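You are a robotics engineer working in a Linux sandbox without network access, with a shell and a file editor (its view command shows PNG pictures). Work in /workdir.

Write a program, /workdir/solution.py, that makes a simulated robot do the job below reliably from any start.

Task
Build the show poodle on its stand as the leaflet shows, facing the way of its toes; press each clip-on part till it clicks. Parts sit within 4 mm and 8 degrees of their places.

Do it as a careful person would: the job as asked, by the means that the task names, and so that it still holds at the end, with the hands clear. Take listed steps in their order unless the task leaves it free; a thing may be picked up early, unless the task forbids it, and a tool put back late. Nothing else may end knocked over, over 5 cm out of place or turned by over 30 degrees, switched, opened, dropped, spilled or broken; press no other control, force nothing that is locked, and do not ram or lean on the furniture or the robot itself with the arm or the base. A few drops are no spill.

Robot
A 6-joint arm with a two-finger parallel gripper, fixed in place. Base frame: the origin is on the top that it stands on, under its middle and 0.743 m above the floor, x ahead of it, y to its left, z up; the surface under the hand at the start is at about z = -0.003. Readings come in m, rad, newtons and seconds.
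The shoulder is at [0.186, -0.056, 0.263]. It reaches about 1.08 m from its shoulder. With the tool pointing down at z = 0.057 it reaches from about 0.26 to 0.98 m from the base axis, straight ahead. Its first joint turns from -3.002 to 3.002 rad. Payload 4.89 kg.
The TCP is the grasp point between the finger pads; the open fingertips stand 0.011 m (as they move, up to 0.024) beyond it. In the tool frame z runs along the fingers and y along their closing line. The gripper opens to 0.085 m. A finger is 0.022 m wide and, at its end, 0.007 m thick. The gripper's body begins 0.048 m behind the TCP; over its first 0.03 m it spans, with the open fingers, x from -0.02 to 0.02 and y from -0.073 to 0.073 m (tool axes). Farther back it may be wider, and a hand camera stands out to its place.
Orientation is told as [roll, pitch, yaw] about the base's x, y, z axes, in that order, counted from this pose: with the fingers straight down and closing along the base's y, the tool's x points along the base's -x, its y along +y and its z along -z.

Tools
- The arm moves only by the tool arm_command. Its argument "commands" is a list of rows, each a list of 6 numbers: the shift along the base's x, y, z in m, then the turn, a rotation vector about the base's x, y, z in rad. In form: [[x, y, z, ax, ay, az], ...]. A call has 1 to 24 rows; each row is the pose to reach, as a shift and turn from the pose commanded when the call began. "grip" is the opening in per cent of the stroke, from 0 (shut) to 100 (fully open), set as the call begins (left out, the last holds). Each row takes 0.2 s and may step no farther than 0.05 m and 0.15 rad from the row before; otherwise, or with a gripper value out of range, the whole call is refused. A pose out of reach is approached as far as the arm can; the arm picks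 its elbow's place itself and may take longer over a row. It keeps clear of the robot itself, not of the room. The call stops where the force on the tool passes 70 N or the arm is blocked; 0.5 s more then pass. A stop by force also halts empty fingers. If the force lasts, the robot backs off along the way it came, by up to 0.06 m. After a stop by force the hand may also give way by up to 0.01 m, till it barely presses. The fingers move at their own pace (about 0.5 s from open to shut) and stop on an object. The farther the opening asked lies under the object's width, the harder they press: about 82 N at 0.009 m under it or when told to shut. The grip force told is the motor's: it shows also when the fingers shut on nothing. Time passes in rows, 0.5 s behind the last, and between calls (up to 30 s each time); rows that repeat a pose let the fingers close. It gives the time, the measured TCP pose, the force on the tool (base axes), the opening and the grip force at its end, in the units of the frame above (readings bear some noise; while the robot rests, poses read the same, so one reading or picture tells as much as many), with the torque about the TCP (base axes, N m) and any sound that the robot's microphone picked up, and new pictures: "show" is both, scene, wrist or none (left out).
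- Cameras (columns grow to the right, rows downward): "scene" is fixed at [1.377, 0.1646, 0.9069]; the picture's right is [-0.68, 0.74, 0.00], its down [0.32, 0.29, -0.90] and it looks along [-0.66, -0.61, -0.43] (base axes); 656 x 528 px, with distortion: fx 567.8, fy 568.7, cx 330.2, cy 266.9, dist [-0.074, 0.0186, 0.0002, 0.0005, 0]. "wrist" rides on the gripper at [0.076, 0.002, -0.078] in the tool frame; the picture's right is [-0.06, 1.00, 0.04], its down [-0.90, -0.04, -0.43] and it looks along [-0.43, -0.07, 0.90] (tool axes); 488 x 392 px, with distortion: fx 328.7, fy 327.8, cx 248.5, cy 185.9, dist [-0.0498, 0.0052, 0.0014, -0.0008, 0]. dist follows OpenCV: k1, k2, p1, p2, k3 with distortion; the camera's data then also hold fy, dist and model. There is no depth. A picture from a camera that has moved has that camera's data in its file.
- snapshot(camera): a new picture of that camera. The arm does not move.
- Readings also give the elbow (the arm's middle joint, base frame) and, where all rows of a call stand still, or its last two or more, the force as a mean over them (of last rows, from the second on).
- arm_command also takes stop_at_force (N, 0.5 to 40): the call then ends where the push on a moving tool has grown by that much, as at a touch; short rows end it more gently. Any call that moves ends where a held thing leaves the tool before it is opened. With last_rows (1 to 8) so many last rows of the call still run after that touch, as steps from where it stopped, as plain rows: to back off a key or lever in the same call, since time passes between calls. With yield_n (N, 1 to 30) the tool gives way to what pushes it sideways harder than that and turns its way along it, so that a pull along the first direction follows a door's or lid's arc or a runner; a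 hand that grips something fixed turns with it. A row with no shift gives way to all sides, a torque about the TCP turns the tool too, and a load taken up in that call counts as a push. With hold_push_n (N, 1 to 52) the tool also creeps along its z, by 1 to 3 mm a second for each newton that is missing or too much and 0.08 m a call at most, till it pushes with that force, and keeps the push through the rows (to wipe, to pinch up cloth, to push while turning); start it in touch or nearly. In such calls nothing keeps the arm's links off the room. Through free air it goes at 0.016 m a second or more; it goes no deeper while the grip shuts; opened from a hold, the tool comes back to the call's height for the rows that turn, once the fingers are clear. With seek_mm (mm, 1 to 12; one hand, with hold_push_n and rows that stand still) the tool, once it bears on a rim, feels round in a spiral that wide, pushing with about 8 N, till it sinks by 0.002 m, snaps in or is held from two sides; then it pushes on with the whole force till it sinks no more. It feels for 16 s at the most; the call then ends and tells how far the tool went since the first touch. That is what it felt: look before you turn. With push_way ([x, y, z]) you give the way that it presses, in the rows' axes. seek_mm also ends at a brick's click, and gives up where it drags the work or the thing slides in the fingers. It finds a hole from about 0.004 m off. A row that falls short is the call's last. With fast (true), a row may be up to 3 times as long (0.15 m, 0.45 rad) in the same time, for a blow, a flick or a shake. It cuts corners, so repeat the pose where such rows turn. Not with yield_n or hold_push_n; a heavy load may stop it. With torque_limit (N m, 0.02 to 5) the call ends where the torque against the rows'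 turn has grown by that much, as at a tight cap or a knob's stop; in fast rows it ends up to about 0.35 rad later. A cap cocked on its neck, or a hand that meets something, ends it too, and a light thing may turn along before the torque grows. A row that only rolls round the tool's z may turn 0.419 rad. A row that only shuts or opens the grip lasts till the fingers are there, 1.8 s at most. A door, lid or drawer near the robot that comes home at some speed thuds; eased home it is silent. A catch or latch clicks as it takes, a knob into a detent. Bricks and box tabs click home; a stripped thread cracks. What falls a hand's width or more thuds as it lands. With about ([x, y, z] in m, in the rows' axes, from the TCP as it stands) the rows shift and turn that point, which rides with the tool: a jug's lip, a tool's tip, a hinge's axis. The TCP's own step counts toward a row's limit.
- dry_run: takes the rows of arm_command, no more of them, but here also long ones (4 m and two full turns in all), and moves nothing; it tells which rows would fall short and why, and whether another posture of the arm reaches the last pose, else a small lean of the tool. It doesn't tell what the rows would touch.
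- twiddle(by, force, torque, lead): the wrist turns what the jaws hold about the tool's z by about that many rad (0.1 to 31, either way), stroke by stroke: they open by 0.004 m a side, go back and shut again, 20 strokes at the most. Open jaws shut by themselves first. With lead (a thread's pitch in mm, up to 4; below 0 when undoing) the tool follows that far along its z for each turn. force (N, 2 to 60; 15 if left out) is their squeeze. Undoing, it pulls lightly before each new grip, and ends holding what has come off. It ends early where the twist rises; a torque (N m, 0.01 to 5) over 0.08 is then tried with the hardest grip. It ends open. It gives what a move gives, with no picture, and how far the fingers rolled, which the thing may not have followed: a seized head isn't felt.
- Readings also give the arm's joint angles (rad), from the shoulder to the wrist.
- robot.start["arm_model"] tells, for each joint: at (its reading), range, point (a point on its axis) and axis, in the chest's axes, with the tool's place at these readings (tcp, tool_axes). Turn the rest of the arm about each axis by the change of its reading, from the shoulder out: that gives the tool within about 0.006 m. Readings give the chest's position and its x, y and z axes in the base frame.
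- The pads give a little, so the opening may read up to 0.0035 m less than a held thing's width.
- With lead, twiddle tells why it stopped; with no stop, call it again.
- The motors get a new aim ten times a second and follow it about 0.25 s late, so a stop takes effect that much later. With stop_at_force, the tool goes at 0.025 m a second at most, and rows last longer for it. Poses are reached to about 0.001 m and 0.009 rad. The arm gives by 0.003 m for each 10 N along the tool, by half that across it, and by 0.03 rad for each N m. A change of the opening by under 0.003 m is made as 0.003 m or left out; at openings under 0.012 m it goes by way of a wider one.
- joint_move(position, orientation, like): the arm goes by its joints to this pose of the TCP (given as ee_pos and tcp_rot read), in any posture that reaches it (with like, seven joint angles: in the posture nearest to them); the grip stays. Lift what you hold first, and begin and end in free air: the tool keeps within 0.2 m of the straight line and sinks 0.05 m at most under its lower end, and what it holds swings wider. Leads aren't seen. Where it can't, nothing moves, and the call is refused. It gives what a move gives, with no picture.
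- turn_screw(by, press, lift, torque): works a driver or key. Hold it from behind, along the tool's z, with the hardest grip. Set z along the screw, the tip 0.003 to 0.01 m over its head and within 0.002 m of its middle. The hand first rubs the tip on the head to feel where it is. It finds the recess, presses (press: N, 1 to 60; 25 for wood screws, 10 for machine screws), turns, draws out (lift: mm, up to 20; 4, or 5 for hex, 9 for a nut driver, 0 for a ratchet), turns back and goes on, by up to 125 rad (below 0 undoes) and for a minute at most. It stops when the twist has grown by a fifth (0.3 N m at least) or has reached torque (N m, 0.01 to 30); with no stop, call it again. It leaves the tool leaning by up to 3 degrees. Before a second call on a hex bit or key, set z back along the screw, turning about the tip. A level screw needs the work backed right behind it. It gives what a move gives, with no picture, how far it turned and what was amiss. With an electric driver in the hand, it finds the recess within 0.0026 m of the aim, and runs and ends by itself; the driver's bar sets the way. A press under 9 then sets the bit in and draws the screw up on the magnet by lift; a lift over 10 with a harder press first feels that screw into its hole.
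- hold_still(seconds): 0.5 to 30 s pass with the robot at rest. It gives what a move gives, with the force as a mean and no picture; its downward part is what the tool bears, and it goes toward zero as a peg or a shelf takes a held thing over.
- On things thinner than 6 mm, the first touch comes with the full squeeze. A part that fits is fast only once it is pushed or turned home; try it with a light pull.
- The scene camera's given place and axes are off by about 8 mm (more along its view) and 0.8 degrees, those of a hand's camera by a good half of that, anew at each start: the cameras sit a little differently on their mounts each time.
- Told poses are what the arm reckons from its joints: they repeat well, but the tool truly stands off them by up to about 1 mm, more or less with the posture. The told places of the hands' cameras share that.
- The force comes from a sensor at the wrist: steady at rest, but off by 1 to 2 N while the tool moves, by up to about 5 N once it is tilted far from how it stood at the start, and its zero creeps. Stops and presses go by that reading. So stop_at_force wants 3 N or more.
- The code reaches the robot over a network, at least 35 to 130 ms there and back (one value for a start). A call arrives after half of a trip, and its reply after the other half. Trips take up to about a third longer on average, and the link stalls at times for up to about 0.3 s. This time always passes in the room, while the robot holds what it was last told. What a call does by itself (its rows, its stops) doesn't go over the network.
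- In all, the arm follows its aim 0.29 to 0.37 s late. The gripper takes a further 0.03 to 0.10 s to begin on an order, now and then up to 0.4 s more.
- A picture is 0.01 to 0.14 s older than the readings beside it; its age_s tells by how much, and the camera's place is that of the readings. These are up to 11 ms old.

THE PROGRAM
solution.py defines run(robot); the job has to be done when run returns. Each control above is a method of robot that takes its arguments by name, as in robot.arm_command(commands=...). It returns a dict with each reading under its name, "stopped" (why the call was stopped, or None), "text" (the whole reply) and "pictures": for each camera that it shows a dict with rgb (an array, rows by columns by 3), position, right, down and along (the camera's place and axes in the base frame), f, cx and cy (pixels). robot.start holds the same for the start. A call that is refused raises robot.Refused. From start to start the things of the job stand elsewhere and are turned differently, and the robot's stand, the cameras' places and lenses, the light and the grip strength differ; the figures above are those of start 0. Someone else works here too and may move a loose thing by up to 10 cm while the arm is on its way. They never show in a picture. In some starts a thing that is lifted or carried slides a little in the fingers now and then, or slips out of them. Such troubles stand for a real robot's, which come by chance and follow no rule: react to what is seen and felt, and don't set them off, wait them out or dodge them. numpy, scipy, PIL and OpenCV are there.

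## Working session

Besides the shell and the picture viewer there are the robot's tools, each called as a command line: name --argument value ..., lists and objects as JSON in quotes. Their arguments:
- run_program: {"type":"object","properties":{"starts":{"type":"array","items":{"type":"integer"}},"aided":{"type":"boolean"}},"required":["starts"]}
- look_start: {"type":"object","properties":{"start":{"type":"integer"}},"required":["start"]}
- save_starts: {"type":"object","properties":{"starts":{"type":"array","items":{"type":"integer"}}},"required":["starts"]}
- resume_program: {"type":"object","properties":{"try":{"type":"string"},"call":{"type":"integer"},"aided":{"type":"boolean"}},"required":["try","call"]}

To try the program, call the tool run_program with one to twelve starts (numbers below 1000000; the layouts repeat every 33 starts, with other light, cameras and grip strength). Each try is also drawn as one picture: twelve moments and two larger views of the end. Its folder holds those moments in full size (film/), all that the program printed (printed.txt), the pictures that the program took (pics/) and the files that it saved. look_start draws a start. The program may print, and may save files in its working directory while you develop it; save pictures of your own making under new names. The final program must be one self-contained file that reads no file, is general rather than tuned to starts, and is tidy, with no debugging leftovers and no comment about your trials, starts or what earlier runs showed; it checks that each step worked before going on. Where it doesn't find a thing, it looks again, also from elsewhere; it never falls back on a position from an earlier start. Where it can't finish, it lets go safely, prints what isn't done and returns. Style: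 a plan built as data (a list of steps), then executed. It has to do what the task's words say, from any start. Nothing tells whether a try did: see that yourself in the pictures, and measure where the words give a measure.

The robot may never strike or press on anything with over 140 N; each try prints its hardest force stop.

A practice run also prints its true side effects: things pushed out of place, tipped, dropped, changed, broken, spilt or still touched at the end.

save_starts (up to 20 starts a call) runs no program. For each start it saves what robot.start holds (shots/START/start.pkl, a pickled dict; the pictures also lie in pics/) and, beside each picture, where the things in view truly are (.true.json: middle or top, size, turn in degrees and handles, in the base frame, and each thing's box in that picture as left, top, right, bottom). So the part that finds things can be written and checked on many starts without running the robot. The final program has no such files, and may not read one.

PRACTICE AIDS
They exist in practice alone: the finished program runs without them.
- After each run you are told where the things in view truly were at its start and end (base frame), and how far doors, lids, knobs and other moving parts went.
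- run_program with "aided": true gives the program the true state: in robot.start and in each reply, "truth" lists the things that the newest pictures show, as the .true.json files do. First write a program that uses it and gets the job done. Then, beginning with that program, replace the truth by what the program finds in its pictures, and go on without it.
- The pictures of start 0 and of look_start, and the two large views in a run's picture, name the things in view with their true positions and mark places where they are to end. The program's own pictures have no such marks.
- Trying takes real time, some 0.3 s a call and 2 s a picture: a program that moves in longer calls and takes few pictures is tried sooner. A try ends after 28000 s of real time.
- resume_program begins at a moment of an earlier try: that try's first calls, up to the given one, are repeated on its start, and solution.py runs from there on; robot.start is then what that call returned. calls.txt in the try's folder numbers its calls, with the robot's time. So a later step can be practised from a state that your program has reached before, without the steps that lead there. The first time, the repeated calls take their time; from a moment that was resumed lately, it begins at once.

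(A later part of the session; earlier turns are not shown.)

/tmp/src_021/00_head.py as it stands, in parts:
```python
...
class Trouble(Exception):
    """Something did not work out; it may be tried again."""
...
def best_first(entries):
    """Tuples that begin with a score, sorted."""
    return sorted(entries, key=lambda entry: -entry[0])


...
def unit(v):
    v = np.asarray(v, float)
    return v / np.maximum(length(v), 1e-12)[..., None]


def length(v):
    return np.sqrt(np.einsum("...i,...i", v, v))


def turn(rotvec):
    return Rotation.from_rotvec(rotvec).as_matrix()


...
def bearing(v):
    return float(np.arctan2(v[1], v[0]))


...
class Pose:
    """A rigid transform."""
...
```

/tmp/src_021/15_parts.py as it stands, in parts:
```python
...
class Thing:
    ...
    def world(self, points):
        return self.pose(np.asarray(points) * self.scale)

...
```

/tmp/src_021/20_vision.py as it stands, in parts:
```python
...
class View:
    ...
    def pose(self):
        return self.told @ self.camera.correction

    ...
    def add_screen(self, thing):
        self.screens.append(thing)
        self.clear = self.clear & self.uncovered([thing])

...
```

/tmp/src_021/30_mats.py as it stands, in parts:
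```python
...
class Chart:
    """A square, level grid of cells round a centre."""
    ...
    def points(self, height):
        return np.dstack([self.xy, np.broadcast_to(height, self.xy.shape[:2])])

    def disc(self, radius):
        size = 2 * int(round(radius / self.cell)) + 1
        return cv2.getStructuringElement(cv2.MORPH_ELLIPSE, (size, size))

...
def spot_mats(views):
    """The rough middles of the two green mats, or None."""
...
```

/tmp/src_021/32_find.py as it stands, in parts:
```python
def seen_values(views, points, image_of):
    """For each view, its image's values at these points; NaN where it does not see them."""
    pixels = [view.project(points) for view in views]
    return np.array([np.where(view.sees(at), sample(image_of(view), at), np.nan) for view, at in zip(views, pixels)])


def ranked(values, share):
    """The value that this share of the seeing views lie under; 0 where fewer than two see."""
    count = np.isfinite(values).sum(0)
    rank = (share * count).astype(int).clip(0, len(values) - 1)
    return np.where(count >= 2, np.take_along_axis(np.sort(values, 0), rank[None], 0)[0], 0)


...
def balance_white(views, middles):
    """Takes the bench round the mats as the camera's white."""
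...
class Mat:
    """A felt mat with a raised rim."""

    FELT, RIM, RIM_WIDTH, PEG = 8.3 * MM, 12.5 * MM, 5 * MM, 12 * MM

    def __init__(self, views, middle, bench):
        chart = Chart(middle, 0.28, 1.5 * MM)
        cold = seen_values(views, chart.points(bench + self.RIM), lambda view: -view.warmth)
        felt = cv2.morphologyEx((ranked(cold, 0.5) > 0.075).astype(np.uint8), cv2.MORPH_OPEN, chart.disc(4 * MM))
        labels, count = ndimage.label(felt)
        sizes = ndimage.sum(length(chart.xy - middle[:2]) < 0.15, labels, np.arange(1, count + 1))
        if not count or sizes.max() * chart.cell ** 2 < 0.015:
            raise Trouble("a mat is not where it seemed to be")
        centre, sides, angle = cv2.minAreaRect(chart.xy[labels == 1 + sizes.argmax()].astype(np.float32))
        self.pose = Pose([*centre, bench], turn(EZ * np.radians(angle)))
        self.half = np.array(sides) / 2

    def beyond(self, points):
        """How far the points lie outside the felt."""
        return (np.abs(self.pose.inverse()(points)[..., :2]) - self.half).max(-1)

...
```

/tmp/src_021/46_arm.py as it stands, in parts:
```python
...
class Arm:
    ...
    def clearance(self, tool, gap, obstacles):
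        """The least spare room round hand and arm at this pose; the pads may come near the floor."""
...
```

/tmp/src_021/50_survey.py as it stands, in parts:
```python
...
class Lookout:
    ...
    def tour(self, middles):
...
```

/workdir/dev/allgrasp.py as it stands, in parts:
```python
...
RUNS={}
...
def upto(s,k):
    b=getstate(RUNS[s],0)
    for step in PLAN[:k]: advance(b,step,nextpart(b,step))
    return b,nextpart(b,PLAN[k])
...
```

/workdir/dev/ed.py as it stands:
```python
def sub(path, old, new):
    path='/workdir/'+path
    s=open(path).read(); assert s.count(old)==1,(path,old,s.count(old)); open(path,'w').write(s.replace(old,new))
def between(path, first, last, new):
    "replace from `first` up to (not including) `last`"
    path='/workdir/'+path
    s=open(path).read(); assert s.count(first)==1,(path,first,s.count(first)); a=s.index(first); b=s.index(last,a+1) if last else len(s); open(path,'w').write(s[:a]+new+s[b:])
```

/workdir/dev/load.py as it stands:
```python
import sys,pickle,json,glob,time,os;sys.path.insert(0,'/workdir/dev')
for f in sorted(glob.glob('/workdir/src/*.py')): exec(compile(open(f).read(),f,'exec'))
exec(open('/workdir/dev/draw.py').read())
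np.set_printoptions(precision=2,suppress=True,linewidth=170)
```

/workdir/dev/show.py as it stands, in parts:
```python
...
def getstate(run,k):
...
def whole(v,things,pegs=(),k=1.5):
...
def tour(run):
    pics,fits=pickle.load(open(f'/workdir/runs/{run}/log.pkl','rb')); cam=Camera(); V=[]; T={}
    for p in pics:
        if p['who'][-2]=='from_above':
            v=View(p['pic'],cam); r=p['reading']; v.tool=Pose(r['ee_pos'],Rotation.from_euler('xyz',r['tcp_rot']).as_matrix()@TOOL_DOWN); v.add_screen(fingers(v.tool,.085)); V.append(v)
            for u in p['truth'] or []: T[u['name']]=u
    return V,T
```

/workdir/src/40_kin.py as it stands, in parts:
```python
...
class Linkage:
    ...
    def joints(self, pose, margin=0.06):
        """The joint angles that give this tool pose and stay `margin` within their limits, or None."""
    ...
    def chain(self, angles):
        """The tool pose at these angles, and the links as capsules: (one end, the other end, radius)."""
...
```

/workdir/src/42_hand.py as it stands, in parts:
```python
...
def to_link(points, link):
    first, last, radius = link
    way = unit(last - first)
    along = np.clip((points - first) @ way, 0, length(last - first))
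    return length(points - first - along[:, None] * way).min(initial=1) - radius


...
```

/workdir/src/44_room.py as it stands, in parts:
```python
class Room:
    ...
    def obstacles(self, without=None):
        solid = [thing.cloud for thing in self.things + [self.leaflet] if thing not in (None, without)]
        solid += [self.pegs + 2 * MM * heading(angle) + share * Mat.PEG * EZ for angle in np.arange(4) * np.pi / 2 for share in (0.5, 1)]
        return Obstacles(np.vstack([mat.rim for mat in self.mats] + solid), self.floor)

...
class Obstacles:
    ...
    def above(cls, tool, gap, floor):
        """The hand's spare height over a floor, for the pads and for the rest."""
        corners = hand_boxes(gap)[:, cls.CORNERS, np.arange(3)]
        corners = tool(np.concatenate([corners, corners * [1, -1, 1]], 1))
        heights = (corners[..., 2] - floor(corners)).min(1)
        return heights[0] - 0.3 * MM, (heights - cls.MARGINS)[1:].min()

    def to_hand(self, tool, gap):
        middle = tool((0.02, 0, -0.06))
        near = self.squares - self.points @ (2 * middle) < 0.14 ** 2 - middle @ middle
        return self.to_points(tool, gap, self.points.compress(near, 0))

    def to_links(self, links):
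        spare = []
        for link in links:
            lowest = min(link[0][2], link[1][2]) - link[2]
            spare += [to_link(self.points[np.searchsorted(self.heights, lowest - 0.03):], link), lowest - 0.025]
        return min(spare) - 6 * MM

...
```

View /tmp/p.png

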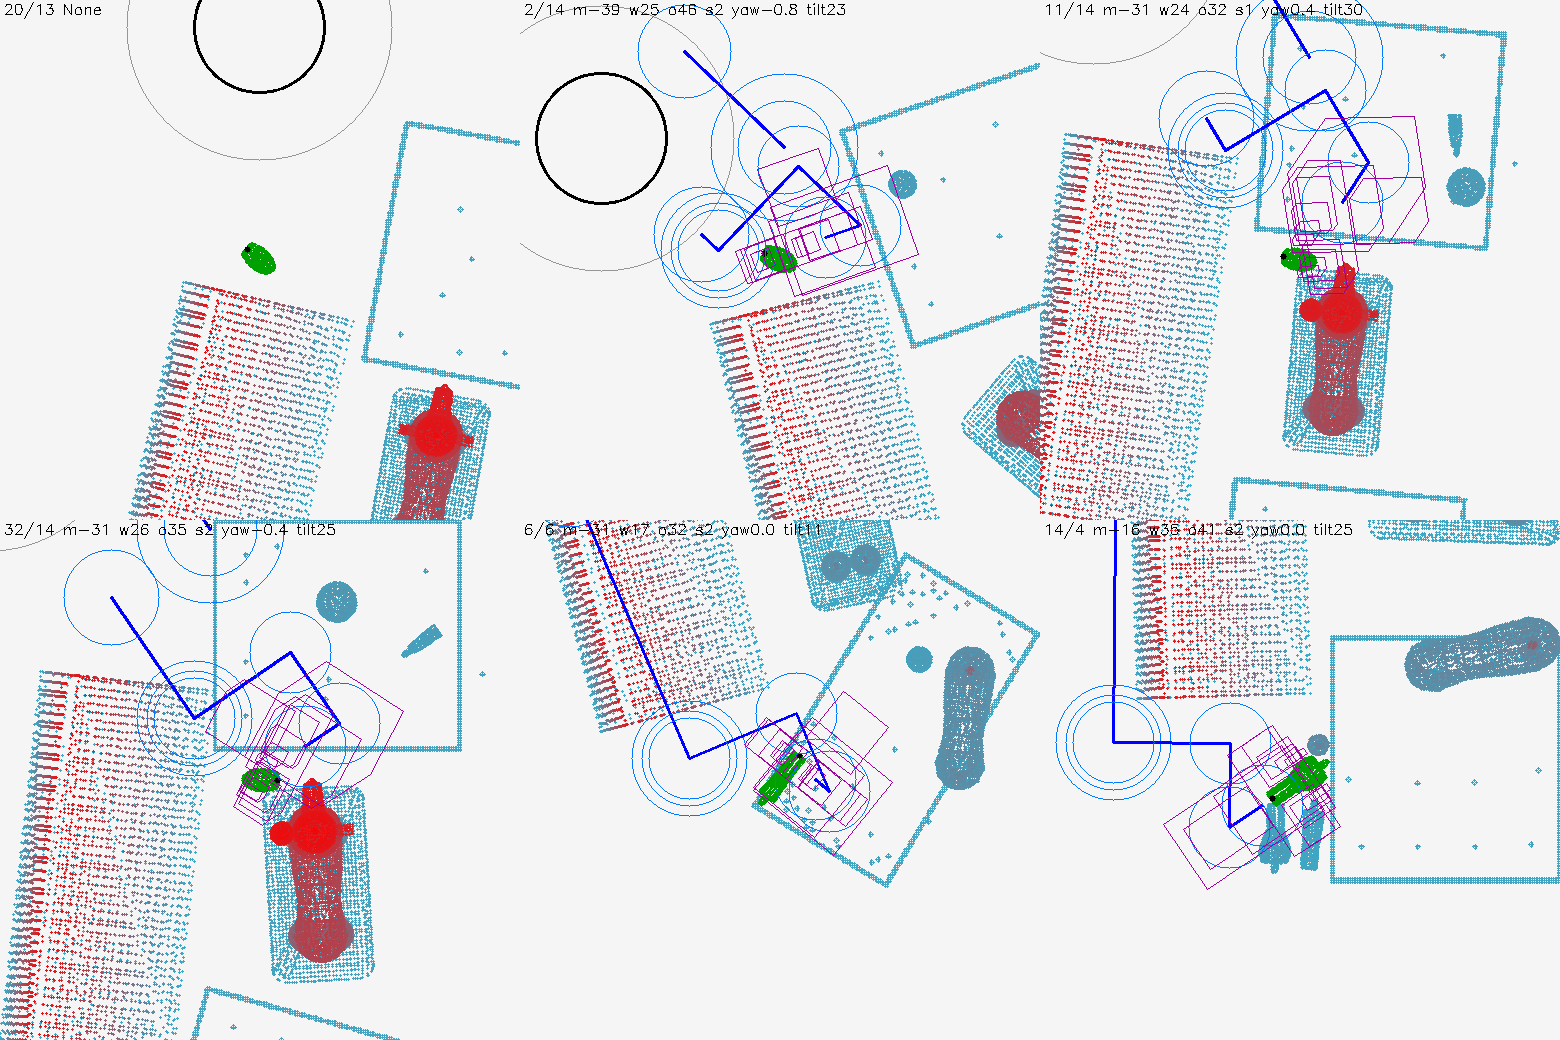

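```bash
cd /workdir && cat > /tmp/p2.py <<'E'
exec(open('/workdir/dev/allgrasp.py').read())
for s in sorted(RUNS):
    b=getstate(RUNS[s],0); L=b.room.leaflet
    print(s,RUNS[s],[((m.half*2e3).round(),round(np.degrees(bearing(m.pose.R[:,0])-bearing(L.pose.R[:,0]))%90,1)) for m in b.room.mats],len(b.room.pegs),len(b.room.loose))
V,T=tour('021_start6'); b=getstate('021_start6',0); V[0].camera.correction=b.arm.camera.correction; balance_white(V,[m.pose.p for m in b.room.mats])
for v in V: v.add_screen(b.room.leaflet)
m=b.room.mats[1]; chart=Chart(m.pose.p,0.28,1.5*MM); cold=seen_values(V,chart.points(b.room.bench+Mat.RIM),lambda v:-v.warmth)
im=cv2.cvtColor((ranked(cold,.5)*800+60).clip(0,255).astype(np.uint8)[::-1],cv2.COLOR_GRAY2BGR); im[(ranked(cold,.5)>.075)[::-1],2]=0
ims=[cv2.resize(im,(488,392))]+[whole(v,[],m.rim,1) for v in V[-5:]]
cv2.imwrite('/tmp/p.png',np.vstack([np.hstack(ims[:3]),np.hstack(ims[3:])]))
E
python3 /tmp/p2.py
```

```text
1 019_start1 [(array([229., 246.]), np.float64(1.9)), (array([227., 245.]), np.float64(74.0))] 20 18
2 021_start2 [(array([276., 257.]), np.float64(4.2)), (array([275., 256.]), np.float64(5.9))] 20 18
3 021_start3 [(array([250., 270.]), np.float64(86.8)), (array([270., 249.]), np.float64(2.7))] 20 18
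4 021_start4 [(array([244., 265.]), np.float64(88.8)), (array([263., 245.]), np.float64(83.2))] 22 18
5 021_start5 [(array([271., 252.]), np.float64(88.1)), (array([270., 252.]), np.float64(84.4))] 26 18
6 021_start6 [(array([249., 233.]), np.float64(83.2)), (array([333., 172.]), np.float64(44.1))] 71 17
7 021_start7 [(array([271., 252.]), np.float64(4.5)), (array([270., 250.]), np.float64(88.9))] 25 17
8 021_start8 [(array([228., 244.]), np.float64(1.4)), (array([228., 245.]), np.float64(75.5))] 21 17
9 021_start9 [(array([246., 267.]), np.float64(89.2)), (array([266., 247.]), np.float64(2.2))] 19 18
10 023_start10 [(array([253., 271.]), np.float64(87.8)), (array([272., 251.]), np.float64(1.6))] 17 18
11 023_start11 [(array([242., 260.]), np.float64(3.2)), (array([242., 261.]), np.float64(3.0))] 20 18
12 023_start12 [(array([232., 250.]), np.float64(80.9)), (array([248., 232.]), np.float64(6.4))] 21 18
14 023_start14 [(array([259., 279.]), np.float64(76.5)), (array([256., 276.]), np.float64(88.3))] 24 18
15 023_start15 [(array([226., 244.]), np.float64(83.7)), (array([244., 227.]), np.float64(9.1))] 20 18
16 023_start16 [(array([263., 242.]), np.float64(29.5)), (array([262., 242.]), np.float64(15.2))] 21 18
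17 023_start17 [(array([234., 252.]), np.float64(5.8)), (array([235., 251.]), np.float64(11.5))] 21 18
18 023_start18 [(array([244., 265.]), np.float64(0.4)), (array([263., 133.]), np.float64(4.7))] 17 18
19 023_start19 [(array([228., 245.]), np.float64(6.6)), (array([244., 228.]), np.float64(10.1))] 20 18
20 024_start20 [(array([272., 251.]), np.float64(2.9)), (array([252., 270.]), np.float64(2.9))] 18 18
21 024_start21 [(array([226., 242.]), np.float64(87.6)), (array([225., 241.]), np.float64(5.6))] 18 18
22 024_start22 [(array([245., 228.]), np.float64(9.1)), (array([245., 229.]), np.float64(5.5))] 23 18
23 024_start23 [(array([244., 265.]), np.float64(88.2)), (array([264., 245.]), np.float64(87.0))] 22 17
24 024_start24 [(array([242., 226.]), np.float64(82.3)), (array([243., 227.]), np.float64(2.4))] 22 18
25 021_start25 [(array([256., 278.]), np.float64(90.0)), (array([276., 255.]), np.float64(0.0))] 19 18
26 024_start26 [(array([249., 270.]), np.float64(3.2)), (array([268., 250.]), np.float64(4.2))] 25 18
27 024_start27 [(array([275., 256.]), np.float64(11.6)), (array([274., 255.]), np.float64(76.4))] 19 18
28 019_start28 [(array([270., 251.]), np.float64(5.3)), (array([270., 250.]), np.float64(20.5))] 21 17
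29 019_start29 [(array([243., 262.]), np.float64(80.5)), (array([244., 263.]), np.float64(83.8))] 22 18
30 024_start30 [(array([244., 227.]), np.float64(82.0)), (array([242., 226.]), np.float64(5.7))] 20 17
31 024_start31 [(array([244., 227.]), np.float64(71.3)), (array([244., 227.]), np.float64(2.9))] 24 18
32 021_start32 [(array([258., 277.]), np.float64(6.3)), (array([258., 278.]), np.float64(80.9))] 21 18Traceback (most recent call last):
  File "/tmp/p2.py", line 9, in <module>
    ims=[cv2.resize(im,(488,392))]+[whole(v,[],m.rim,1) for v in V[-5:]]
                                    ~~~~~^^^^^^^^^^^^^^
  File "<string>", line 36, in whole
AttributeError: 'View' object has no attribute 'n'
```

View /tmp/p.png

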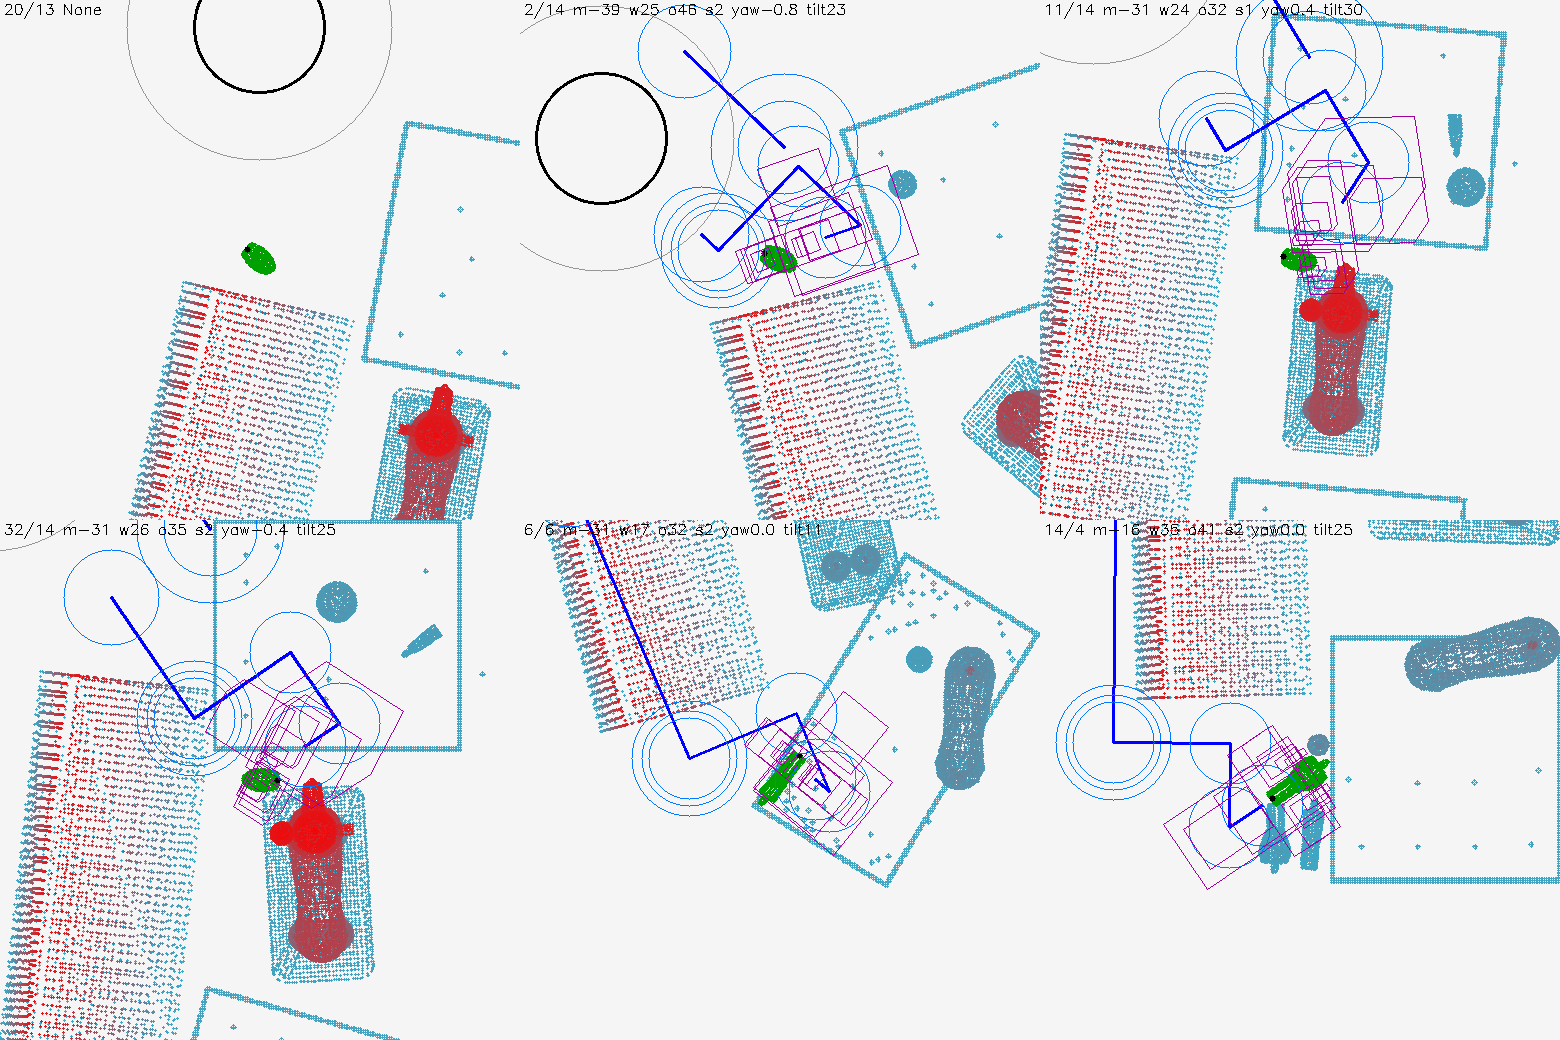

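```bash
cd /workdir && sed -i 's/v.add_screen(fingers(v.tool,.085)); V.append(v)/v.add_screen(fingers(v.tool,.085)); v.n=p["n"]; V.append(v)/' dev/show.py && cat > /tmp/p2.py <<'E'
exec(open('/workdir/dev/allgrasp.py').read())
rows=[]
for s in (6,18):
    V,T=tour(RUNS[s]); b=getstate(RUNS[s],0); V[0].camera.correction=b.arm.camera.correction; balance_white(V,[m.pose.p for m in b.room.mats]); print(V[0].camera.white,b.arm.camera.white)
    for v in V: v.add_screen(b.room.leaflet)
    m=b.room.mats[1]; chart=Chart(m.pose.p,0.28,1.5*MM); cold=seen_values(V,chart.points(b.room.bench+Mat.RIM),lambda v:-v.warmth)
    im=cv2.cvtColor((ranked(cold,.5)*800+60).clip(0,255).astype(np.uint8)[::-1],cv2.COLOR_GRAY2BGR); im[(ranked(cold,.5)>.075)[::-1],2]=0
    rows.append(np.hstack([cv2.resize(im,(392,392))]+[whole(v,[],m.rim,1) for v in V[-3:]]))
cv2.imwrite('/tmp/p.png',np.vstack(rows))
E
python3 /tmp/p2.py; sed -n 1,110p src/20_vision.py
```

```text
[1.09 1.   0.91] [1.09 1.   0.91]
[1.06 0.95 0.99] [1.06 0.95 0.99]
# ------------------------------------------------------------------------- pictures, outlines

class Camera:
    """What is learnt about a camera: how it truly sits against its told place, and its white."""

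    def __init__(self):
        self.correction = Pose()
        self.white = np.ones(3)


class View:
    """An undistorted picture with its camera's place; `screens` are things that block the sight."""

    def __init__(self, picture, camera):
        self.camera, self.screens = camera, []
        axes = np.array([picture["right"], picture["down"], picture["along"]], float).T
        self.told = Pose(picture["position"], Rotation.from_matrix(axes).as_matrix())
        self.focal = np.array([picture["f"], picture.get("fy", picture["f"])], float)
        self.middle = np.array([picture["cx"], picture["cy"]], float)
        matrix = np.array([[self.focal[0], 0, self.middle[0]], [0, self.focal[1], self.middle[1]], [0, 0, 1]])
        raw = np.ascontiguousarray(picture["rgb"])
        self.size = np.array(raw.shape[1::-1])
        maps = cv2.initUndistortRectifyMap(matrix, np.array(picture.get("dist", np.zeros(5)), float), None, matrix,
                                           raw.shape[1::-1], cv2.CV_32FC1)
        self.rgb = cv2.remap(raw.astype(np.float32), *maps, cv2.INTER_CUBIC, borderMode=cv2.BORDER_REPLICATE).clip(0)
        self.clear = np.ones(raw.shape[:2], np.uint8)
        self.develop()

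    def develop(self):
        """Splits the picture into brightness, warmth and yellow-against-pink."""
        red, green, blue = np.moveaxis(self.rgb / self.camera.white, 2, 0)
        planes = np.dstack([(red + green + blue) / 3, red - (green + blue) / 2, green - 0.3 * red - 0.7 * blue])
        self.planes = cv2.GaussianBlur(planes.astype(np.float32), (0, 0), 0.6)
        self.warmth = self.planes[..., 1] / (self.planes[..., 0] + 10)
        self.warm = np.clip((self.warmth - 0.05) / 0.06, 0, 1)

    @property
    def pose(self):
        return self.told @ self.camera.correction

    def project(self, points):
        local = self.pose.inverse()(points)
        return local[..., :2] / np.maximum(local[..., 2:], 0.005) * self.focal + self.middle

    def rays(self, pixels):
        flat = (np.asarray(pixels, float) - self.middle) / self.focal
        return unit(np.concatenate([flat, np.ones_like(flat[..., :1])], -1) @ self.pose.R.T)

    def on_level(self, pixels, height):
        rays, origin = self.rays(pixels), self.pose.p
        return origin + rays * (height - origin[2]) / np.minimum(rays[..., 2:], -1e-3)

    def uncovered(self, things, margin=0):
        """1 where none of the things covers the picture."""
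        mask = np.ones(self.rgb.shape[:2], np.uint8)
        for thing in things:
            for patch in patches(thing, self):
                cv2.fillConvexPoly(mask, patch.corners.round().astype(np.int32), 0)
        return cv2.erode(mask, None, iterations=margin)

    def add_screen(self, thing):
        self.screens.append(thing)
        self.clear = self.clear & self.uncovered([thing])

    def sees(self, pixels):
        return self.holds(pixels) & (sample(self.clear, pixels) > 0)

    def holds(self, pixels, margin=4):
        return np.all((pixels >= margin) & (pixels < self.size - margin), -1)


def sample(image, pixels):
    """The image's values at these places, which may have any array shape."""
    flat = np.asarray(pixels, np.float32).reshape(-1, 2)
    rows = len(flat) // 1024 + 1
    padded = np.zeros((rows * 1024, 2), np.float32)
    padded[:len(flat)] = flat.clip(-1e4, 1e4)
    values = cv2.remap(image, padded.reshape(rows, 1024, 2), None, cv2.INTER_LINEAR, borderMode=cv2.BORDER_REPLICATE)
    return values.reshape(rows * 1024, -1)[:len(flat)].reshape(np.shape(pixels)[:-1] + image.shape[2:])


class Patch:
    """The convex patch that one piece of a thing covers in a view."""

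    def __init__(self, thing, piece, view):
        self.thing, self.piece = thing, piece
        self.eye = thing.local(view.pose.p)
        pixels = view.project(thing.world(piece.points))
        order = cv2.convexHull(pixels.astype(np.float32), returnPoints=False).ravel()
        self.corners, self.points = pixels[order], piece.points[order]
        self.sides = np.roll(self.corners, -1, 0) - self.corners
        self.normals = unit(self.sides[:, ::-1] * [1, -1])
        self.low, self.high = self.corners.min(0), self.corners.max(0)

    def distance(self, pixels):
        return (pixels @ self.normals.T - (self.normals * self.corners).sum(1)).max(-1)

    def border(self, spacing):
        """Evenly spaced points of the border, in the thing's frame, and their outward normals."""
        ends = np.cumsum(length(self.sides))
        count = int(np.clip(ends[-1] / spacing, 6, 240))
        along = (np.arange(count) + 0.5) * ends[-1] / count
        side = np.searchsorted(ends, along)
        rest = ((ends[side] - along) / np.maximum(length(self.sides)[side], 1e-9))[:, None]
        return rest * self.points[side] + (1 - rest) * np.roll(self.points, -1, 0)[side], self.normals[side]

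    def stands_before(self, points):
        planes = self.piece.planes
        front = planes[planes[:, :3] @ self.eye + planes[:, 3] > 0]
        return (self.thing.local(points) @ front[:, :3].T + front[:, 3]).max(-1, initial=-1) < -0.3 * MM
```

View /tmp/p.png

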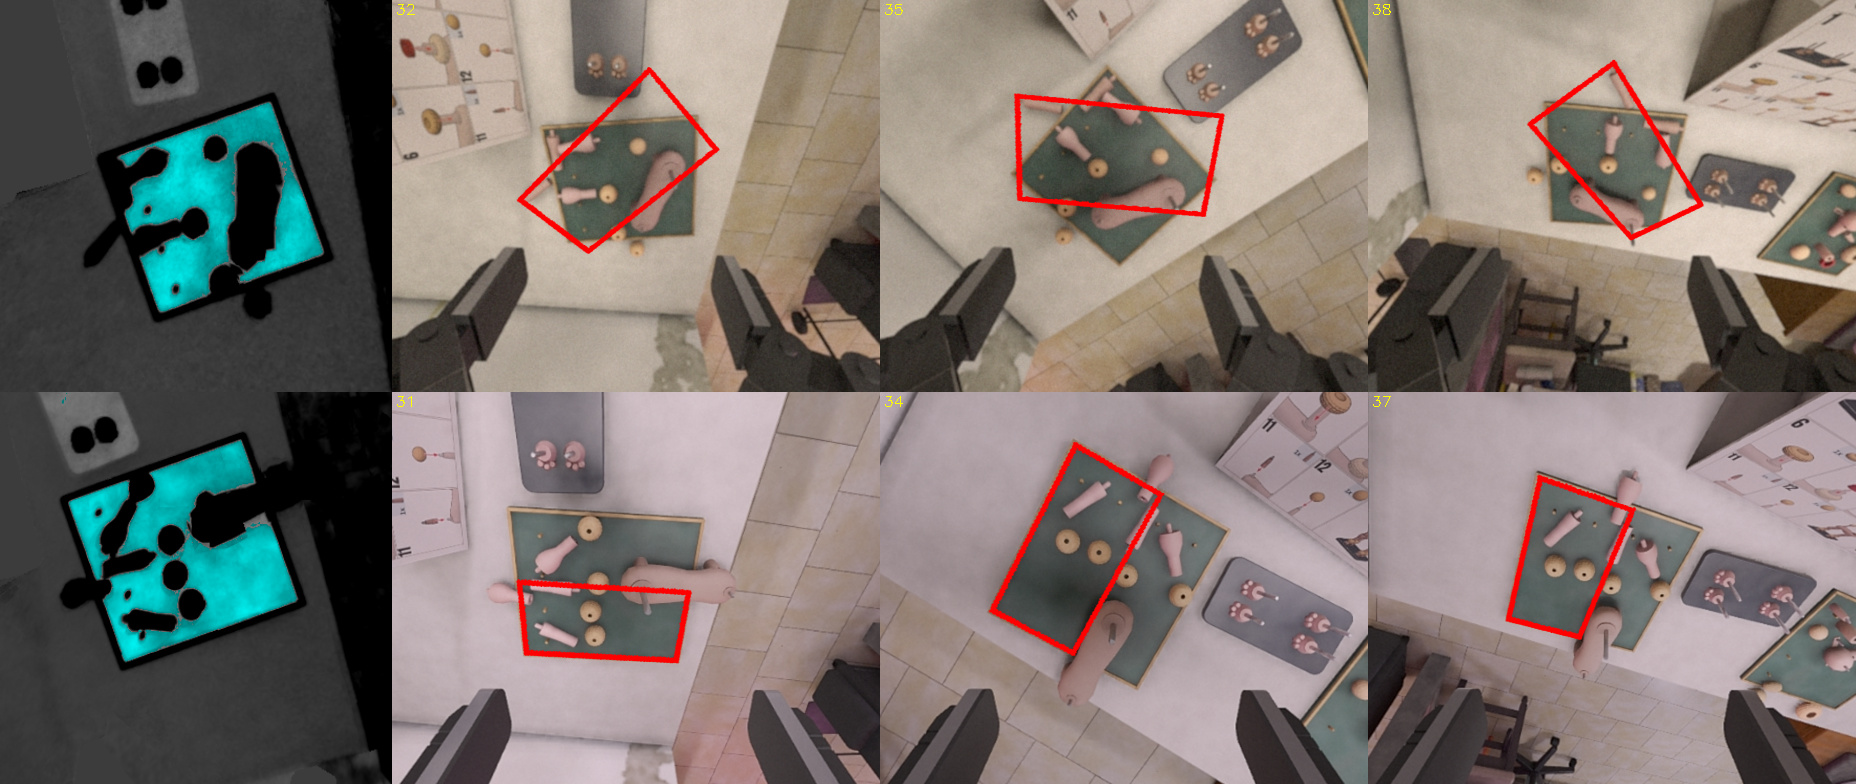

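```bash
cd /workdir && python3 - <<'E'
exec(open('/workdir/dev/ed.py').read())
between('src/32_find.py','        labels, count = ndimage.label(felt)','        self.pose = Pose([*centre','''        labels, count = ndimage.label(felt)
        sizes = ndimage.sum(length(chart.xy - middle[:2]) < 0.17, labels, np.arange(1, count + 1)) * chart.cell ** 2
        points = np.zeros((0, 2), np.float32)
        for size, label in best_first(zip(sizes, itertools.count(1))):  # parts may cut the felt into patches
            both = np.vstack([points, chart.xy[labels == label]]).astype(np.float32)
            if size > 0.002 and max(cv2.minAreaRect(both)[1]) < self.LONGEST:
                points = both
        if len(points) * chart.cell ** 2 < 0.015:
            raise Trouble("a mat is not where it seemed to be")
        centre, sides, angle = cv2.minAreaRect(points)
''')
sub('src/32_find.py','FELT, RIM, RIM_WIDTH, PEG = 8.3 * MM, 12.5 * MM, 5 * MM, 12 * MM','FELT, RIM, RIM_WIDTH, PEG, LONGEST = 8.3 * MM, 12.5 * MM, 5 * MM, 12 * MM, 0.305')
E
cat > /tmp/p3.py <<'E'
exec(open('/workdir/dev/allgrasp.py').read())
for s in sorted(RUNS)[int(sys.argv[1])::2]:
    V,T=tour(RUNS[s]); b=getstate(RUNS[s],0); V[0].camera.correction=b.arm.camera.correction; balance_white(V,[m.pose.p for m in b.room.mats])
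    for v in V: v.add_screen(b.room.leaflet)
    mids=spot_mats(V); M=[Mat(V,m,b.room.bench) for m in mids]
    st=b.room.built[0]; P=st.world(np.array([(x,y,15) for x in (-90,-20,0,20,90) for y in (-40,0,40)])*MM)
    plate=ranked(seen_values(V,P,lambda v:-v.warmth),.5)
    felt=[ranked(seen_values(V,m.pose(np.array([(x,y,10) for x in range(-100,101,10) for y in range(-100,101,10)])*MM),lambda v:-v.warmth),.5) for m in M]
    print(s,[(m.half*2e3).round() for m in M],'plate %.3f %.3f'%(np.median(plate),plate.max()),'felt',[np.percentile(f[f>0.03],[10,50]).round(3).tolist() for f in felt],flush=True)
E
(python3 /tmp/p3.py 0 > /tmp/h0 & python3 /tmp/p3.py 1 > /tmp/h1; wait); sort -n /tmp/h0 /tmp/h1
```

```text
1 [array([230., 246.]), array([227., 245.])] plate 0.067 0.086 felt [[0.121, 0.16], [0.098, 0.154]]
2 [array([276., 257.]), array([275., 256.])] plate 0.078 0.088 felt [[0.113, 0.136], [0.13, 0.169]]
3 [array([250., 270.]), array([270., 249.])] plate 0.068 0.080 felt [[0.104, 0.139], [0.117, 0.173]]
4 [array([244., 265.]), array([263., 245.])] plate 0.052 0.061 felt [[0.112, 0.144], [0.12, 0.158]]
5 [array([271., 252.]), array([271., 252.])] plate 0.056 0.082 felt [[0.125, 0.162], [0.127, 0.176]]
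7 [array([271., 252.]), array([270., 251.])] plate 0.038 0.049 felt [[0.098, 0.127], [0.113, 0.163]]
9 [array([245., 267.]), array([266., 247.])] plate 0.066 0.079 felt [[0.135, 0.176], [0.143, 0.195]]
11 [array([242., 260.]), array([242., 261.])] plate 0.047 0.061 felt [[0.092, 0.13], [0.115, 0.155]]
14 [array([259., 280.]), array([256., 276.])] plate 0.068 0.080 felt [[0.091, 0.126], [0.106, 0.153]]
16 [array([263., 242.]), array([261., 243.])] plate 0.057 0.067 felt [[0.098, 0.132], [0.105, 0.15]]
18 [array([244., 265.]), array([263., 244.])] plate 0.060 0.076 felt [[0.118, 0.147], [0.083, 0.153]]
20 [array([272., 251.]), array([252., 270.])] plate 0.058 0.070 felt [[0.116, 0.152], [0.14, 0.19]]
22 [array([245., 228.]), array([245., 229.])] plate 0.049 0.070 felt [[0.111, 0.148], [0.124, 0.173]]
24 [array([242., 226.]), array([243., 227.])] plate 0.083 0.093 felt [[0.112, 0.143], [0.121, 0.162]]
26 [array([249., 270.]), array([268., 250.])] plate 0.046 0.071 felt [[0.105, 0.147], [0.095, 0.15]]
28 [array([270., 251.]), array([270., 250.])] plate 0.063 0.071 felt [[0.133, 0.163], [0.131, 0.176]]
30 [array([244., 227.]), array([242., 226.])] plate 0.058 0.068 felt [[0.116, 0.152], [0.148, 0.196]]
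32 [array([258., 277.]), array([258., 278.])] plate 0.040 0.060 felt [[0.111, 0.148], [0.119, 0.159]]Traceback (most recent call last):
  File "/tmp/p3.py", line 5, in <module>
    mids=spot_mats(V); M=[Mat(V,m,b.room.bench) for m in mids]
                          ~~~^^^^^^^^^^^^^^^^^^
  File "/workdir/src/32_find.py", line 47, in __init__
    raise Trouble("a mat is not where it seemed to be")
x.Trouble: a mat is not where it seemed to be
```

```bash
cd /workdir && python3 - <<'E'
exec(open('/workdir/dev/ed.py').read())
between('src/32_find.py','        cold = seen_values(views, chart.points(bench + self.RIM)','        self.pose = Pose([*centre','''        cold = ranked(seen_values(views, chart.points(bench + self.RIM), lambda view: -view.warmth), 0.5)
        labels, count = ndimage.label(cv2.morphologyEx((cold > 0.075).astype(np.uint8), cv2.MORPH_OPEN, chart.disc(4 * MM)))
        sizes = np.bincount(labels[length(chart.xy - middle[:2]) < 0.16]) * chart.cell ** 2
        if sizes[1:].sum() < 0.015:
            raise Trouble("a mat is not where it seemed to be")
        # Parts may cut the felt into patches; the stand's plate is of a less cold colour.
        tones = {label: np.median(cold[labels == label]) for label in np.flatnonzero(sizes >= 0.1 * sizes[1:].max()) if label}
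        felt = np.isin(labels, [label for label, tone in tones.items() if tone > 0.72 * max(tones.values())])
        centre, sides, angle = cv2.minAreaRect(chart.xy[felt].astype(np.float32))
''')
sub('src/32_find.py','FELT, RIM, RIM_WIDTH, PEG, LONGEST = 8.3 * MM, 12.5 * MM, 5 * MM, 12 * MM, 0.305','FELT, RIM, RIM_WIDTH, PEG = 8.3 * MM, 12.5 * MM, 5 * MM, 12 * MM')
sub('src/32_find.py','labels, count = ndimage.label(cv2.morphologyEx((cold > 0.075).astype(np.uint8), cv2.MORPH_OPEN, chart.disc(4 * MM)))','labels = ndimage.label(cv2.morphologyEx((cold > 0.075).astype(np.uint8), cv2.MORPH_OPEN, chart.disc(4 * MM)))[0]')
E
(python3 /tmp/p3.py 0 > /tmp/h0 & python3 /tmp/p3.py 1 > /tmp/h1; wait); sort -n /tmp/h0 /tmp/h1 | cut -c1-110
```

```text
1 [array([230., 246.]), array([227., 245.])] plate 0.067 0.086 felt [[0.121, 0.16], [0.098, 0.154]]
2 [array([276., 257.]), array([275., 256.])] plate 0.078 0.088 felt [[0.113, 0.136], [0.13, 0.169]]
3 [array([250., 270.]), array([270., 249.])] plate 0.068 0.080 felt [[0.104, 0.139], [0.117, 0.173]]
4 [array([244., 265.]), array([263., 245.])] plate 0.052 0.061 felt [[0.112, 0.144], [0.12, 0.158]]
5 [array([271., 252.]), array([271., 252.])] plate 0.056 0.082 felt [[0.125, 0.162], [0.127, 0.176]]
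6 [array([249., 233.]), array([251., 231.])] plate 0.044 0.060 felt [[0.097, 0.129], [0.094, 0.154]]
7 [array([271., 252.]), array([270., 251.])] plate 0.038 0.049 felt [[0.098, 0.127], [0.113, 0.163]]
8 [array([228., 244.]), array([228., 245.])] plate 0.048 0.060 felt [[0.127, 0.165], [0.137, 0.19]]
9 [array([245., 267.]), array([266., 247.])] plate 0.066 0.079 felt [[0.135, 0.176], [0.143, 0.195]]
10 [array([253., 272.]), array([272., 251.])] plate 0.093 0.110 felt [[0.137, 0.188], [0.167, 0.227]]
11 [array([242., 260.]), array([242., 261.])] plate 0.047 0.061 felt [[0.092, 0.13], [0.115, 0.155]]
12 [array([232., 250.]), array([248., 232.])] plate 0.064 0.102 felt [[0.11, 0.15], [0.114, 0.154]]
14 [array([259., 280.]), array([256., 276.])] plate 0.068 0.080 felt [[0.091, 0.126], [0.106, 0.153]]
15 [array([227., 244.]), array([244., 227.])] plate 0.053 0.073 felt [[0.12, 0.169], [0.14, 0.189]]
16 [array([263., 242.]), array([261., 243.])] plate 0.057 0.067 felt [[0.098, 0.132], [0.105, 0.15]]
17 [array([234., 252.]), array([235., 251.])] plate 0.053 0.068 felt [[0.113, 0.137], [0.116, 0.158]]
18 [array([244., 265.]), array([263., 244.])] plate 0.060 0.076 felt [[0.118, 0.147], [0.083, 0.153]]
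19 [array([227., 246.]), array([244., 229.])] plate 0.057 0.064 felt [[0.083, 0.114], [0.11, 0.143]]
20 [array([272., 251.]), array([252., 270.])] plate 0.058 0.070 felt [[0.116, 0.152], [0.14, 0.19]]
21 [array([226., 242.]), array([225., 241.])] plate 0.041 0.059 felt [[0.085, 0.116], [0.099, 0.133]]
22 [array([245., 228.]), array([245., 229.])] plate 0.049 0.070 felt [[0.111, 0.148], [0.124, 0.173]]
23 [array([244., 265.]), array([264., 245.])] plate 0.050 0.068 felt [[0.126, 0.174], [0.139, 0.196]]
24 [array([242., 226.]), array([243., 227.])] plate 0.083 0.093 felt [[0.112, 0.143], [0.121, 0.162]]
25 [array([256., 278.]), array([276., 255.])] plate 0.057 0.069 felt [[0.141, 0.181], [0.169, 0.221]]
26 [array([249., 270.]), array([268., 250.])] plate 0.046 0.071 felt [[0.105, 0.147], [0.095, 0.15]]
27 [array([275., 256.]), array([274., 255.])] plate 0.058 0.074 felt [[0.127, 0.151], [0.129, 0.172]]
28 [array([270., 251.]), array([270., 250.])] plate 0.063 0.071 felt [[0.133, 0.163], [0.131, 0.176]]
29 [array([243., 262.]), array([244., 263.])] plate 0.060 0.066 felt [[0.083, 0.113], [0.116, 0.161]]
30 [array([244., 227.]), array([242., 226.])] plate 0.058 0.068 felt [[0.116, 0.152], [0.148, 0.196]]
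31 [array([244., 226.]), array([244., 227.])] plate 0.063 0.068 felt [[0.087, 0.119], [0.114, 0.159]]
32 [array([258., 277.]), array([258., 278.])] plate 0.040 0.060 felt [[0.111, 0.148], [0.119, 0.159]]
```

```bash
cd /workdir && python3 - <<'E'
exec(open('/workdir/dev/ed.py').read())
between('src/32_find.py','        labels = ndimage.label(cv2.morphologyEx((cold','        if sizes[1:].sum()','''        reach = length(chart.xy - middle[:2])
        felt = (cold > max(0.52 * np.percentile(cold[reach < 0.1], 70), 0.03)).astype(np.uint8)
        labels = ndimage.label(cv2.morphologyEx(felt, cv2.MORPH_OPEN, chart.disc(4 * MM)))[0]
        sizes = np.bincount(labels[reach < 0.16]) * chart.cell ** 2
''')
E
(python3 /tmp/p3.py 0 > /tmp/h0 & python3 /tmp/p3.py 1 > /tmp/h1; wait); sort -n /tmp/h0 /tmp/h1 | sed 's/plate.*//; s/array//g; s/[][().,]//g' | tr '\n' ';'; echo
cat > /tmp/m2.py <<'E'
exec(open('/workdir/dev/allgrasp.py').read())
print(np.array(getstate(RUNS[2],0).arm.robot.start['arm_model']['range']).tolist())
out=[]
for s,k in ((20,13),(2,14),(11,14)):
    b,th=upto(s,k); ob=b.room.obstacles(th); P=th.centre; rows=[]
    for ty in range(65,-66,-5):
        t_=''
        for tx in range(-65,66,5):
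            v=np.radians([tx,ty,0]); t=length(v); z=-(np.cos(t)*EZ+np.sin(t)*unit(v)); y=unit(np.cross(z,EZ)) if t else EY
            c=' '
            for sg in (1,-1):
                tool=Pose(P-z*0.02,np.c_[np.cross(sg*y,z),sg*y,z]); j=b.arm.linkage.joints(tool)
                if j is None: continue
                d=[to_link(ob.points,l)-0.006 for l in b.arm.linkage.chain(j)[1]]
                e=str(np.argmin(d)) if min(d)<0 else '#' if b.arm.clearance(tool,.04,ob)>0 else 'h'
                if c!='#': c=e
            t_+=c
        rows.append(t_[:13]+'|'+t_[13]+'|'+t_[14:])
    out.append(rows)
for i,ty in enumerate(range(65,-66,-5)): print('%4d'%ty,'  '.join(o[i] for o in out))
E
python3 /tmp/m2.py
```

```text
1 229 246 227 244 ;2 276 257 275 256 ;3 250 270 269 248 ;4 244 265 263 245 ;5 271 252 269 251 ;6 249 233 250 231 ;7 271 252 268 249 ;8 227 244 227 244 ;9 245 267 265 246 ;10 252 270 270 249 ;11 242 260 242 260 ;12 232 250 247 231 ;14 260 280 276 257 ;15 226 244 243 225 ;16 263 243 261 242 ;17 234 252 234 251 ;18 244 265 263 244 ;19 229 246 244 228 ;20 272 251 251 269 ;21 226 242 225 241 ;22 245 228 244 228 ;23 244 265 263 244 ;24 242 225 242 226 ;25 256 277 275 254 ;26 249 270 266 249 ;27 275 255 273 255 ;28 270 250 270 249 ;29 244 263 243 263 ;30 244 226 240 225 ;31 245 226 243 226 ;32 258 277 257 277 ;
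[[-2.96706, 2.96706], [-1.65806, 1.95477], [0.0, 0.0], [0.03491, 2.86234], [-1.15192, 4.76475], [-2.96706, 2.96706], [-3.05433, 3.05433]]
  65              | |                            | |    h66666665               | | 4443333     
  60              | |                            | |    hh6666666               |1|44433333     
  55              | |                            | |    hhhh66666              1|1|133333333    
  50              | |                            | |    #hhhh6666              1|1|3333hhhhhh   
  45              | |                            | |    ###hh6666             11|1|333hhhhhhhh6 
  40              | |                            | |    ####h6666             11|3|333hhhhhhhh66
  35              | |                            | |    ####hh666            113|3|333hhhhhhhh66
  30              | |                            | |    #hhhhhh66           1113|3|33hhhhhhhhhh6
  25              | |                            | |    hhhhhhh66         111133|3|33hhhhhhhhhh6
  20 hhh          | |            h               | |    hhhhhhhh6  5666551113333|3|3hhhhhhhhh331
  15 hhhh         | |           hh               | |   hh333hhhhh  5666553333333|3|3hhhhhhh33331
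  10 hhhhh        | |         hhhh               | |   h33333hhhh  4445543333333|3|6666hhh333331
   5 hhhh66       | |        hhhhh               | |   h33333hhhh  4646444333333|3|6666663333311
   0 hhh66666     | |      hhhhhhh               | |  63333333hhh  4656444333333|6|6666663333313
  -5 hh666666666  | |   6hhhhhhhhh               | |  63333333hhh  4444443333336|6|6666663333333
 -10 h666666666666|6|666666hhhhhhh               | | 663333333hhh  4666443333336|6|6666663333331
 -15 6666666666666|6|6666666hhhhhh               | |66633333333h6  4655443333336|6|6566663333311
 -20 6666666665556|6|666663333333h               |6|6666333333336  6544443333336|6|6656663333111
 -25 6666666666566|6|6663333333336             55|6|6666333333336  6564443333336|6|6666664433111
 -30 6666666665566|6|6633333333366           6665|5|6666333333333  6464433333366|6|6666666431111
 -35 6666666655566|6|6333333333366  h666666666665|5|6666333333333  6545433333366|6|6666666663333
 -40 6666666654566|6|6333333333666  6666666666665|5|5664633333333  6665333333336|6|6666666633333
 -45 6666666655446|4|4333333355566  6666666666664|4|5446433333333  6465333333366|6|6666666333333
 -50 6666666645554|6|3333333355556  6666666666664|4|4446433133333  4653331333366|6|6666664333331
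 -55 6666666544454|4|3333333355556  6666666666664|4|4456633111333  4533311333366|6|6666664433111
 -60 6666666444555|6|3313333335656  6666666666665|4|4455433111111  6333311333366|6|6666664433111
 -65 6666665444554|4|3311333333556  6666666666665|4|4445433111111  3333111333366|6|6666666461111
```

```bash
cd /workdir && cat > /tmp/m3.py <<'E'
exec(open('/workdir/dev/allgrasp.py').read())
for s,k in ((20,13),):
    b,th=upto(s,k); ob=b.room.obstacles(th); P=th.centre; res=[]
    print(b.room.leaflet.kind.points.max(0),b.room.leaflet.kind.points.min(0), 'ear axis',th.axis)
    for ty in range(65,-66,-5):
        for tx in range(-70,71,5):
            v=np.radians([tx,ty,0]); t=length(v); z=-(np.cos(t)*EZ+np.sin(t)*unit(v)); y0=unit(np.cross(z,EZ)) if t else EY
            for a in range(0,360,10):
                y=turn(np.radians(a)*z)@y0
                tool=Pose(P-z*0.019,np.c_[np.cross(y,z),y,z]); j=b.arm.linkage.joints(tool,0.02)
                if j is None: continue
                ln=b.arm.linkage.chain(j)[1]
                res.append((min(ob.to_hand(tool,.034),ob.to_links(ln),ob.above(tool,.034,ob.floor)[1])*1e3,tx,ty,a,np.degrees(np.arcsin(y[2])),np.degrees(np.arcsin(abs(y@th.axis))),ob.above(tool,.034,ob.floor)[0]*1e3,b.arm.linkage.joints(tool,0.06) is not None))
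    for lim in (3,12,24,35,50,91):
        print('roll<',lim); 
        for r in sorted([r for r in res if abs(r[4])<lim],reverse=True)[:4]: print(np.round(r,1))
E
python3 /tmp/m3.py; grep -n -i "girth\|itself" runs/021_start7/trace.txt | head -5 | cut -c1-220; grep -n "dry" runs/021_start7/trace.txt | head -5 | cut -c1-220; cat runs/022_start7/printed.txt | head -40 | cut -c1-200
```

```text
[0.22 0.2  0.27] [-0.22 -0.01  0.  ] ear axis [ 0.75 -0.64  0.16]
roll< 3
[-1.5 60.  20.   0.   0.  57.8  0.1  0. ]
[-1.7 60.  15.   0.   0.  53.5  0.1  1. ]
[-3.6 55.  15.   0.   0.  54.7  0.2  0. ]
[-6.5 60.  10.   0.   0.  49.1  0.1  1. ]
roll< 12
[ -1.4  55.   15.  350.    8.4  56.4  -3.3   0. ]
[-1.5 60.  20.   0.   0.  57.8  0.1  0. ]
[-1.7 60.  15.   0.   0.  53.5  0.1  1. ]
[-2.2 60.  20.  10.  -8.9 55.  -3.6  0. ]
roll< 24
[ -1.4  55.   15.  350.    8.4  56.4  -3.3   0. ]
[-1.5 60.  20.   0.   0.  57.8  0.1  0. ]
[-1.7 60.  15.   0.   0.  53.5  0.1  1. ]
[ -2.   55.   15.  340.   16.7  55.4  -6.4   0. ]
roll< 35
[ -1.4  55.   15.  350.    8.4  56.4  -3.3   0. ]
[-1.5 60.  20.   0.   0.  57.8  0.1  0. ]
[-1.7 60.  15.   0.   0.  53.5  0.1  1. ]
[ -2.   40.    5.  130.  -29.7  50.9  -8.5   0. ]
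roll< 50
[ -1.4  55.   15.  350.    8.4  56.4  -3.3   0. ]
[-1.5 60.  20.   0.   0.  57.8  0.1  0. ]
[-1.7 60.  15.   0.   0.  53.5  0.1  1. ]
[ -2.   40.    5.  130.  -29.7  50.9  -8.5   0. ]
roll< 91
[ -1.4  55.   15.  350.    8.4  56.4  -3.3   0. ]
[-1.5 60.  20.   0.   0.  57.8  0.1  0. ]
[-1.7 60.  15.   0.   0.  53.5  0.1  1. ]
[ -2.   40.    5.  130.  -29.7  50.9  -8.5   0. ]
923:  #765 dry would fall short: row 20, 21, 22 (row 20: the arm would meet the robot's body; short by 0.028 m and 0.0 rad; no clear posture reac
924:  #766 dry would fall short: row 22, 23, 24 (row 22: the arm would meet the robot's body; short by 0.028 m and 0.0 rad; no clear posture reac
925:  #767 dry would fall short: row 22, 23, 24 (row 22: the arm would meet the robot's body; short by 0.028 m and 0.0 rad; no clear posture reac
926:  #768 dry would fall short: row 22, 23, 24 (row 22: the arm would meet the robot's body; short by 0.028 m and 0.0 rad; no clear posture reac
927:  #769 dry would fall short: row 23, 24 (row 23: the arm would meet the robot's body; short by 0.063 m and 0.0 rad; no clear posture reaches 
114
```

look_start --start 20

```text
t: 0.0
ee_pos: [-0.2181, -0.7449, 0.2204]
tcp_rot: [-0.001, 0.002, 0.0]
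contact_force: [0.1, 0.1, 0.1]
torque: [0.0, 0.01, 0.0]
finger_gap: 0.0853
grasp_force: 0.0
joint angles: [-2.096, 0.796, 0.0, 1.028, 1.826, 1.571, -2.096]
elbow: [-0.0861, -0.266, 0.56]
chest position: [-0.0, 0.0001, 0.263]
chest axes: [[1.0, -0.0005, 0.0], [0.0005, 1.0, 0.0], [0.0, 0.0, 1.0]]
pictures: runs/027_start20/pics/000_scene.png, runs/027_start20/pics/000_wrist.png
```

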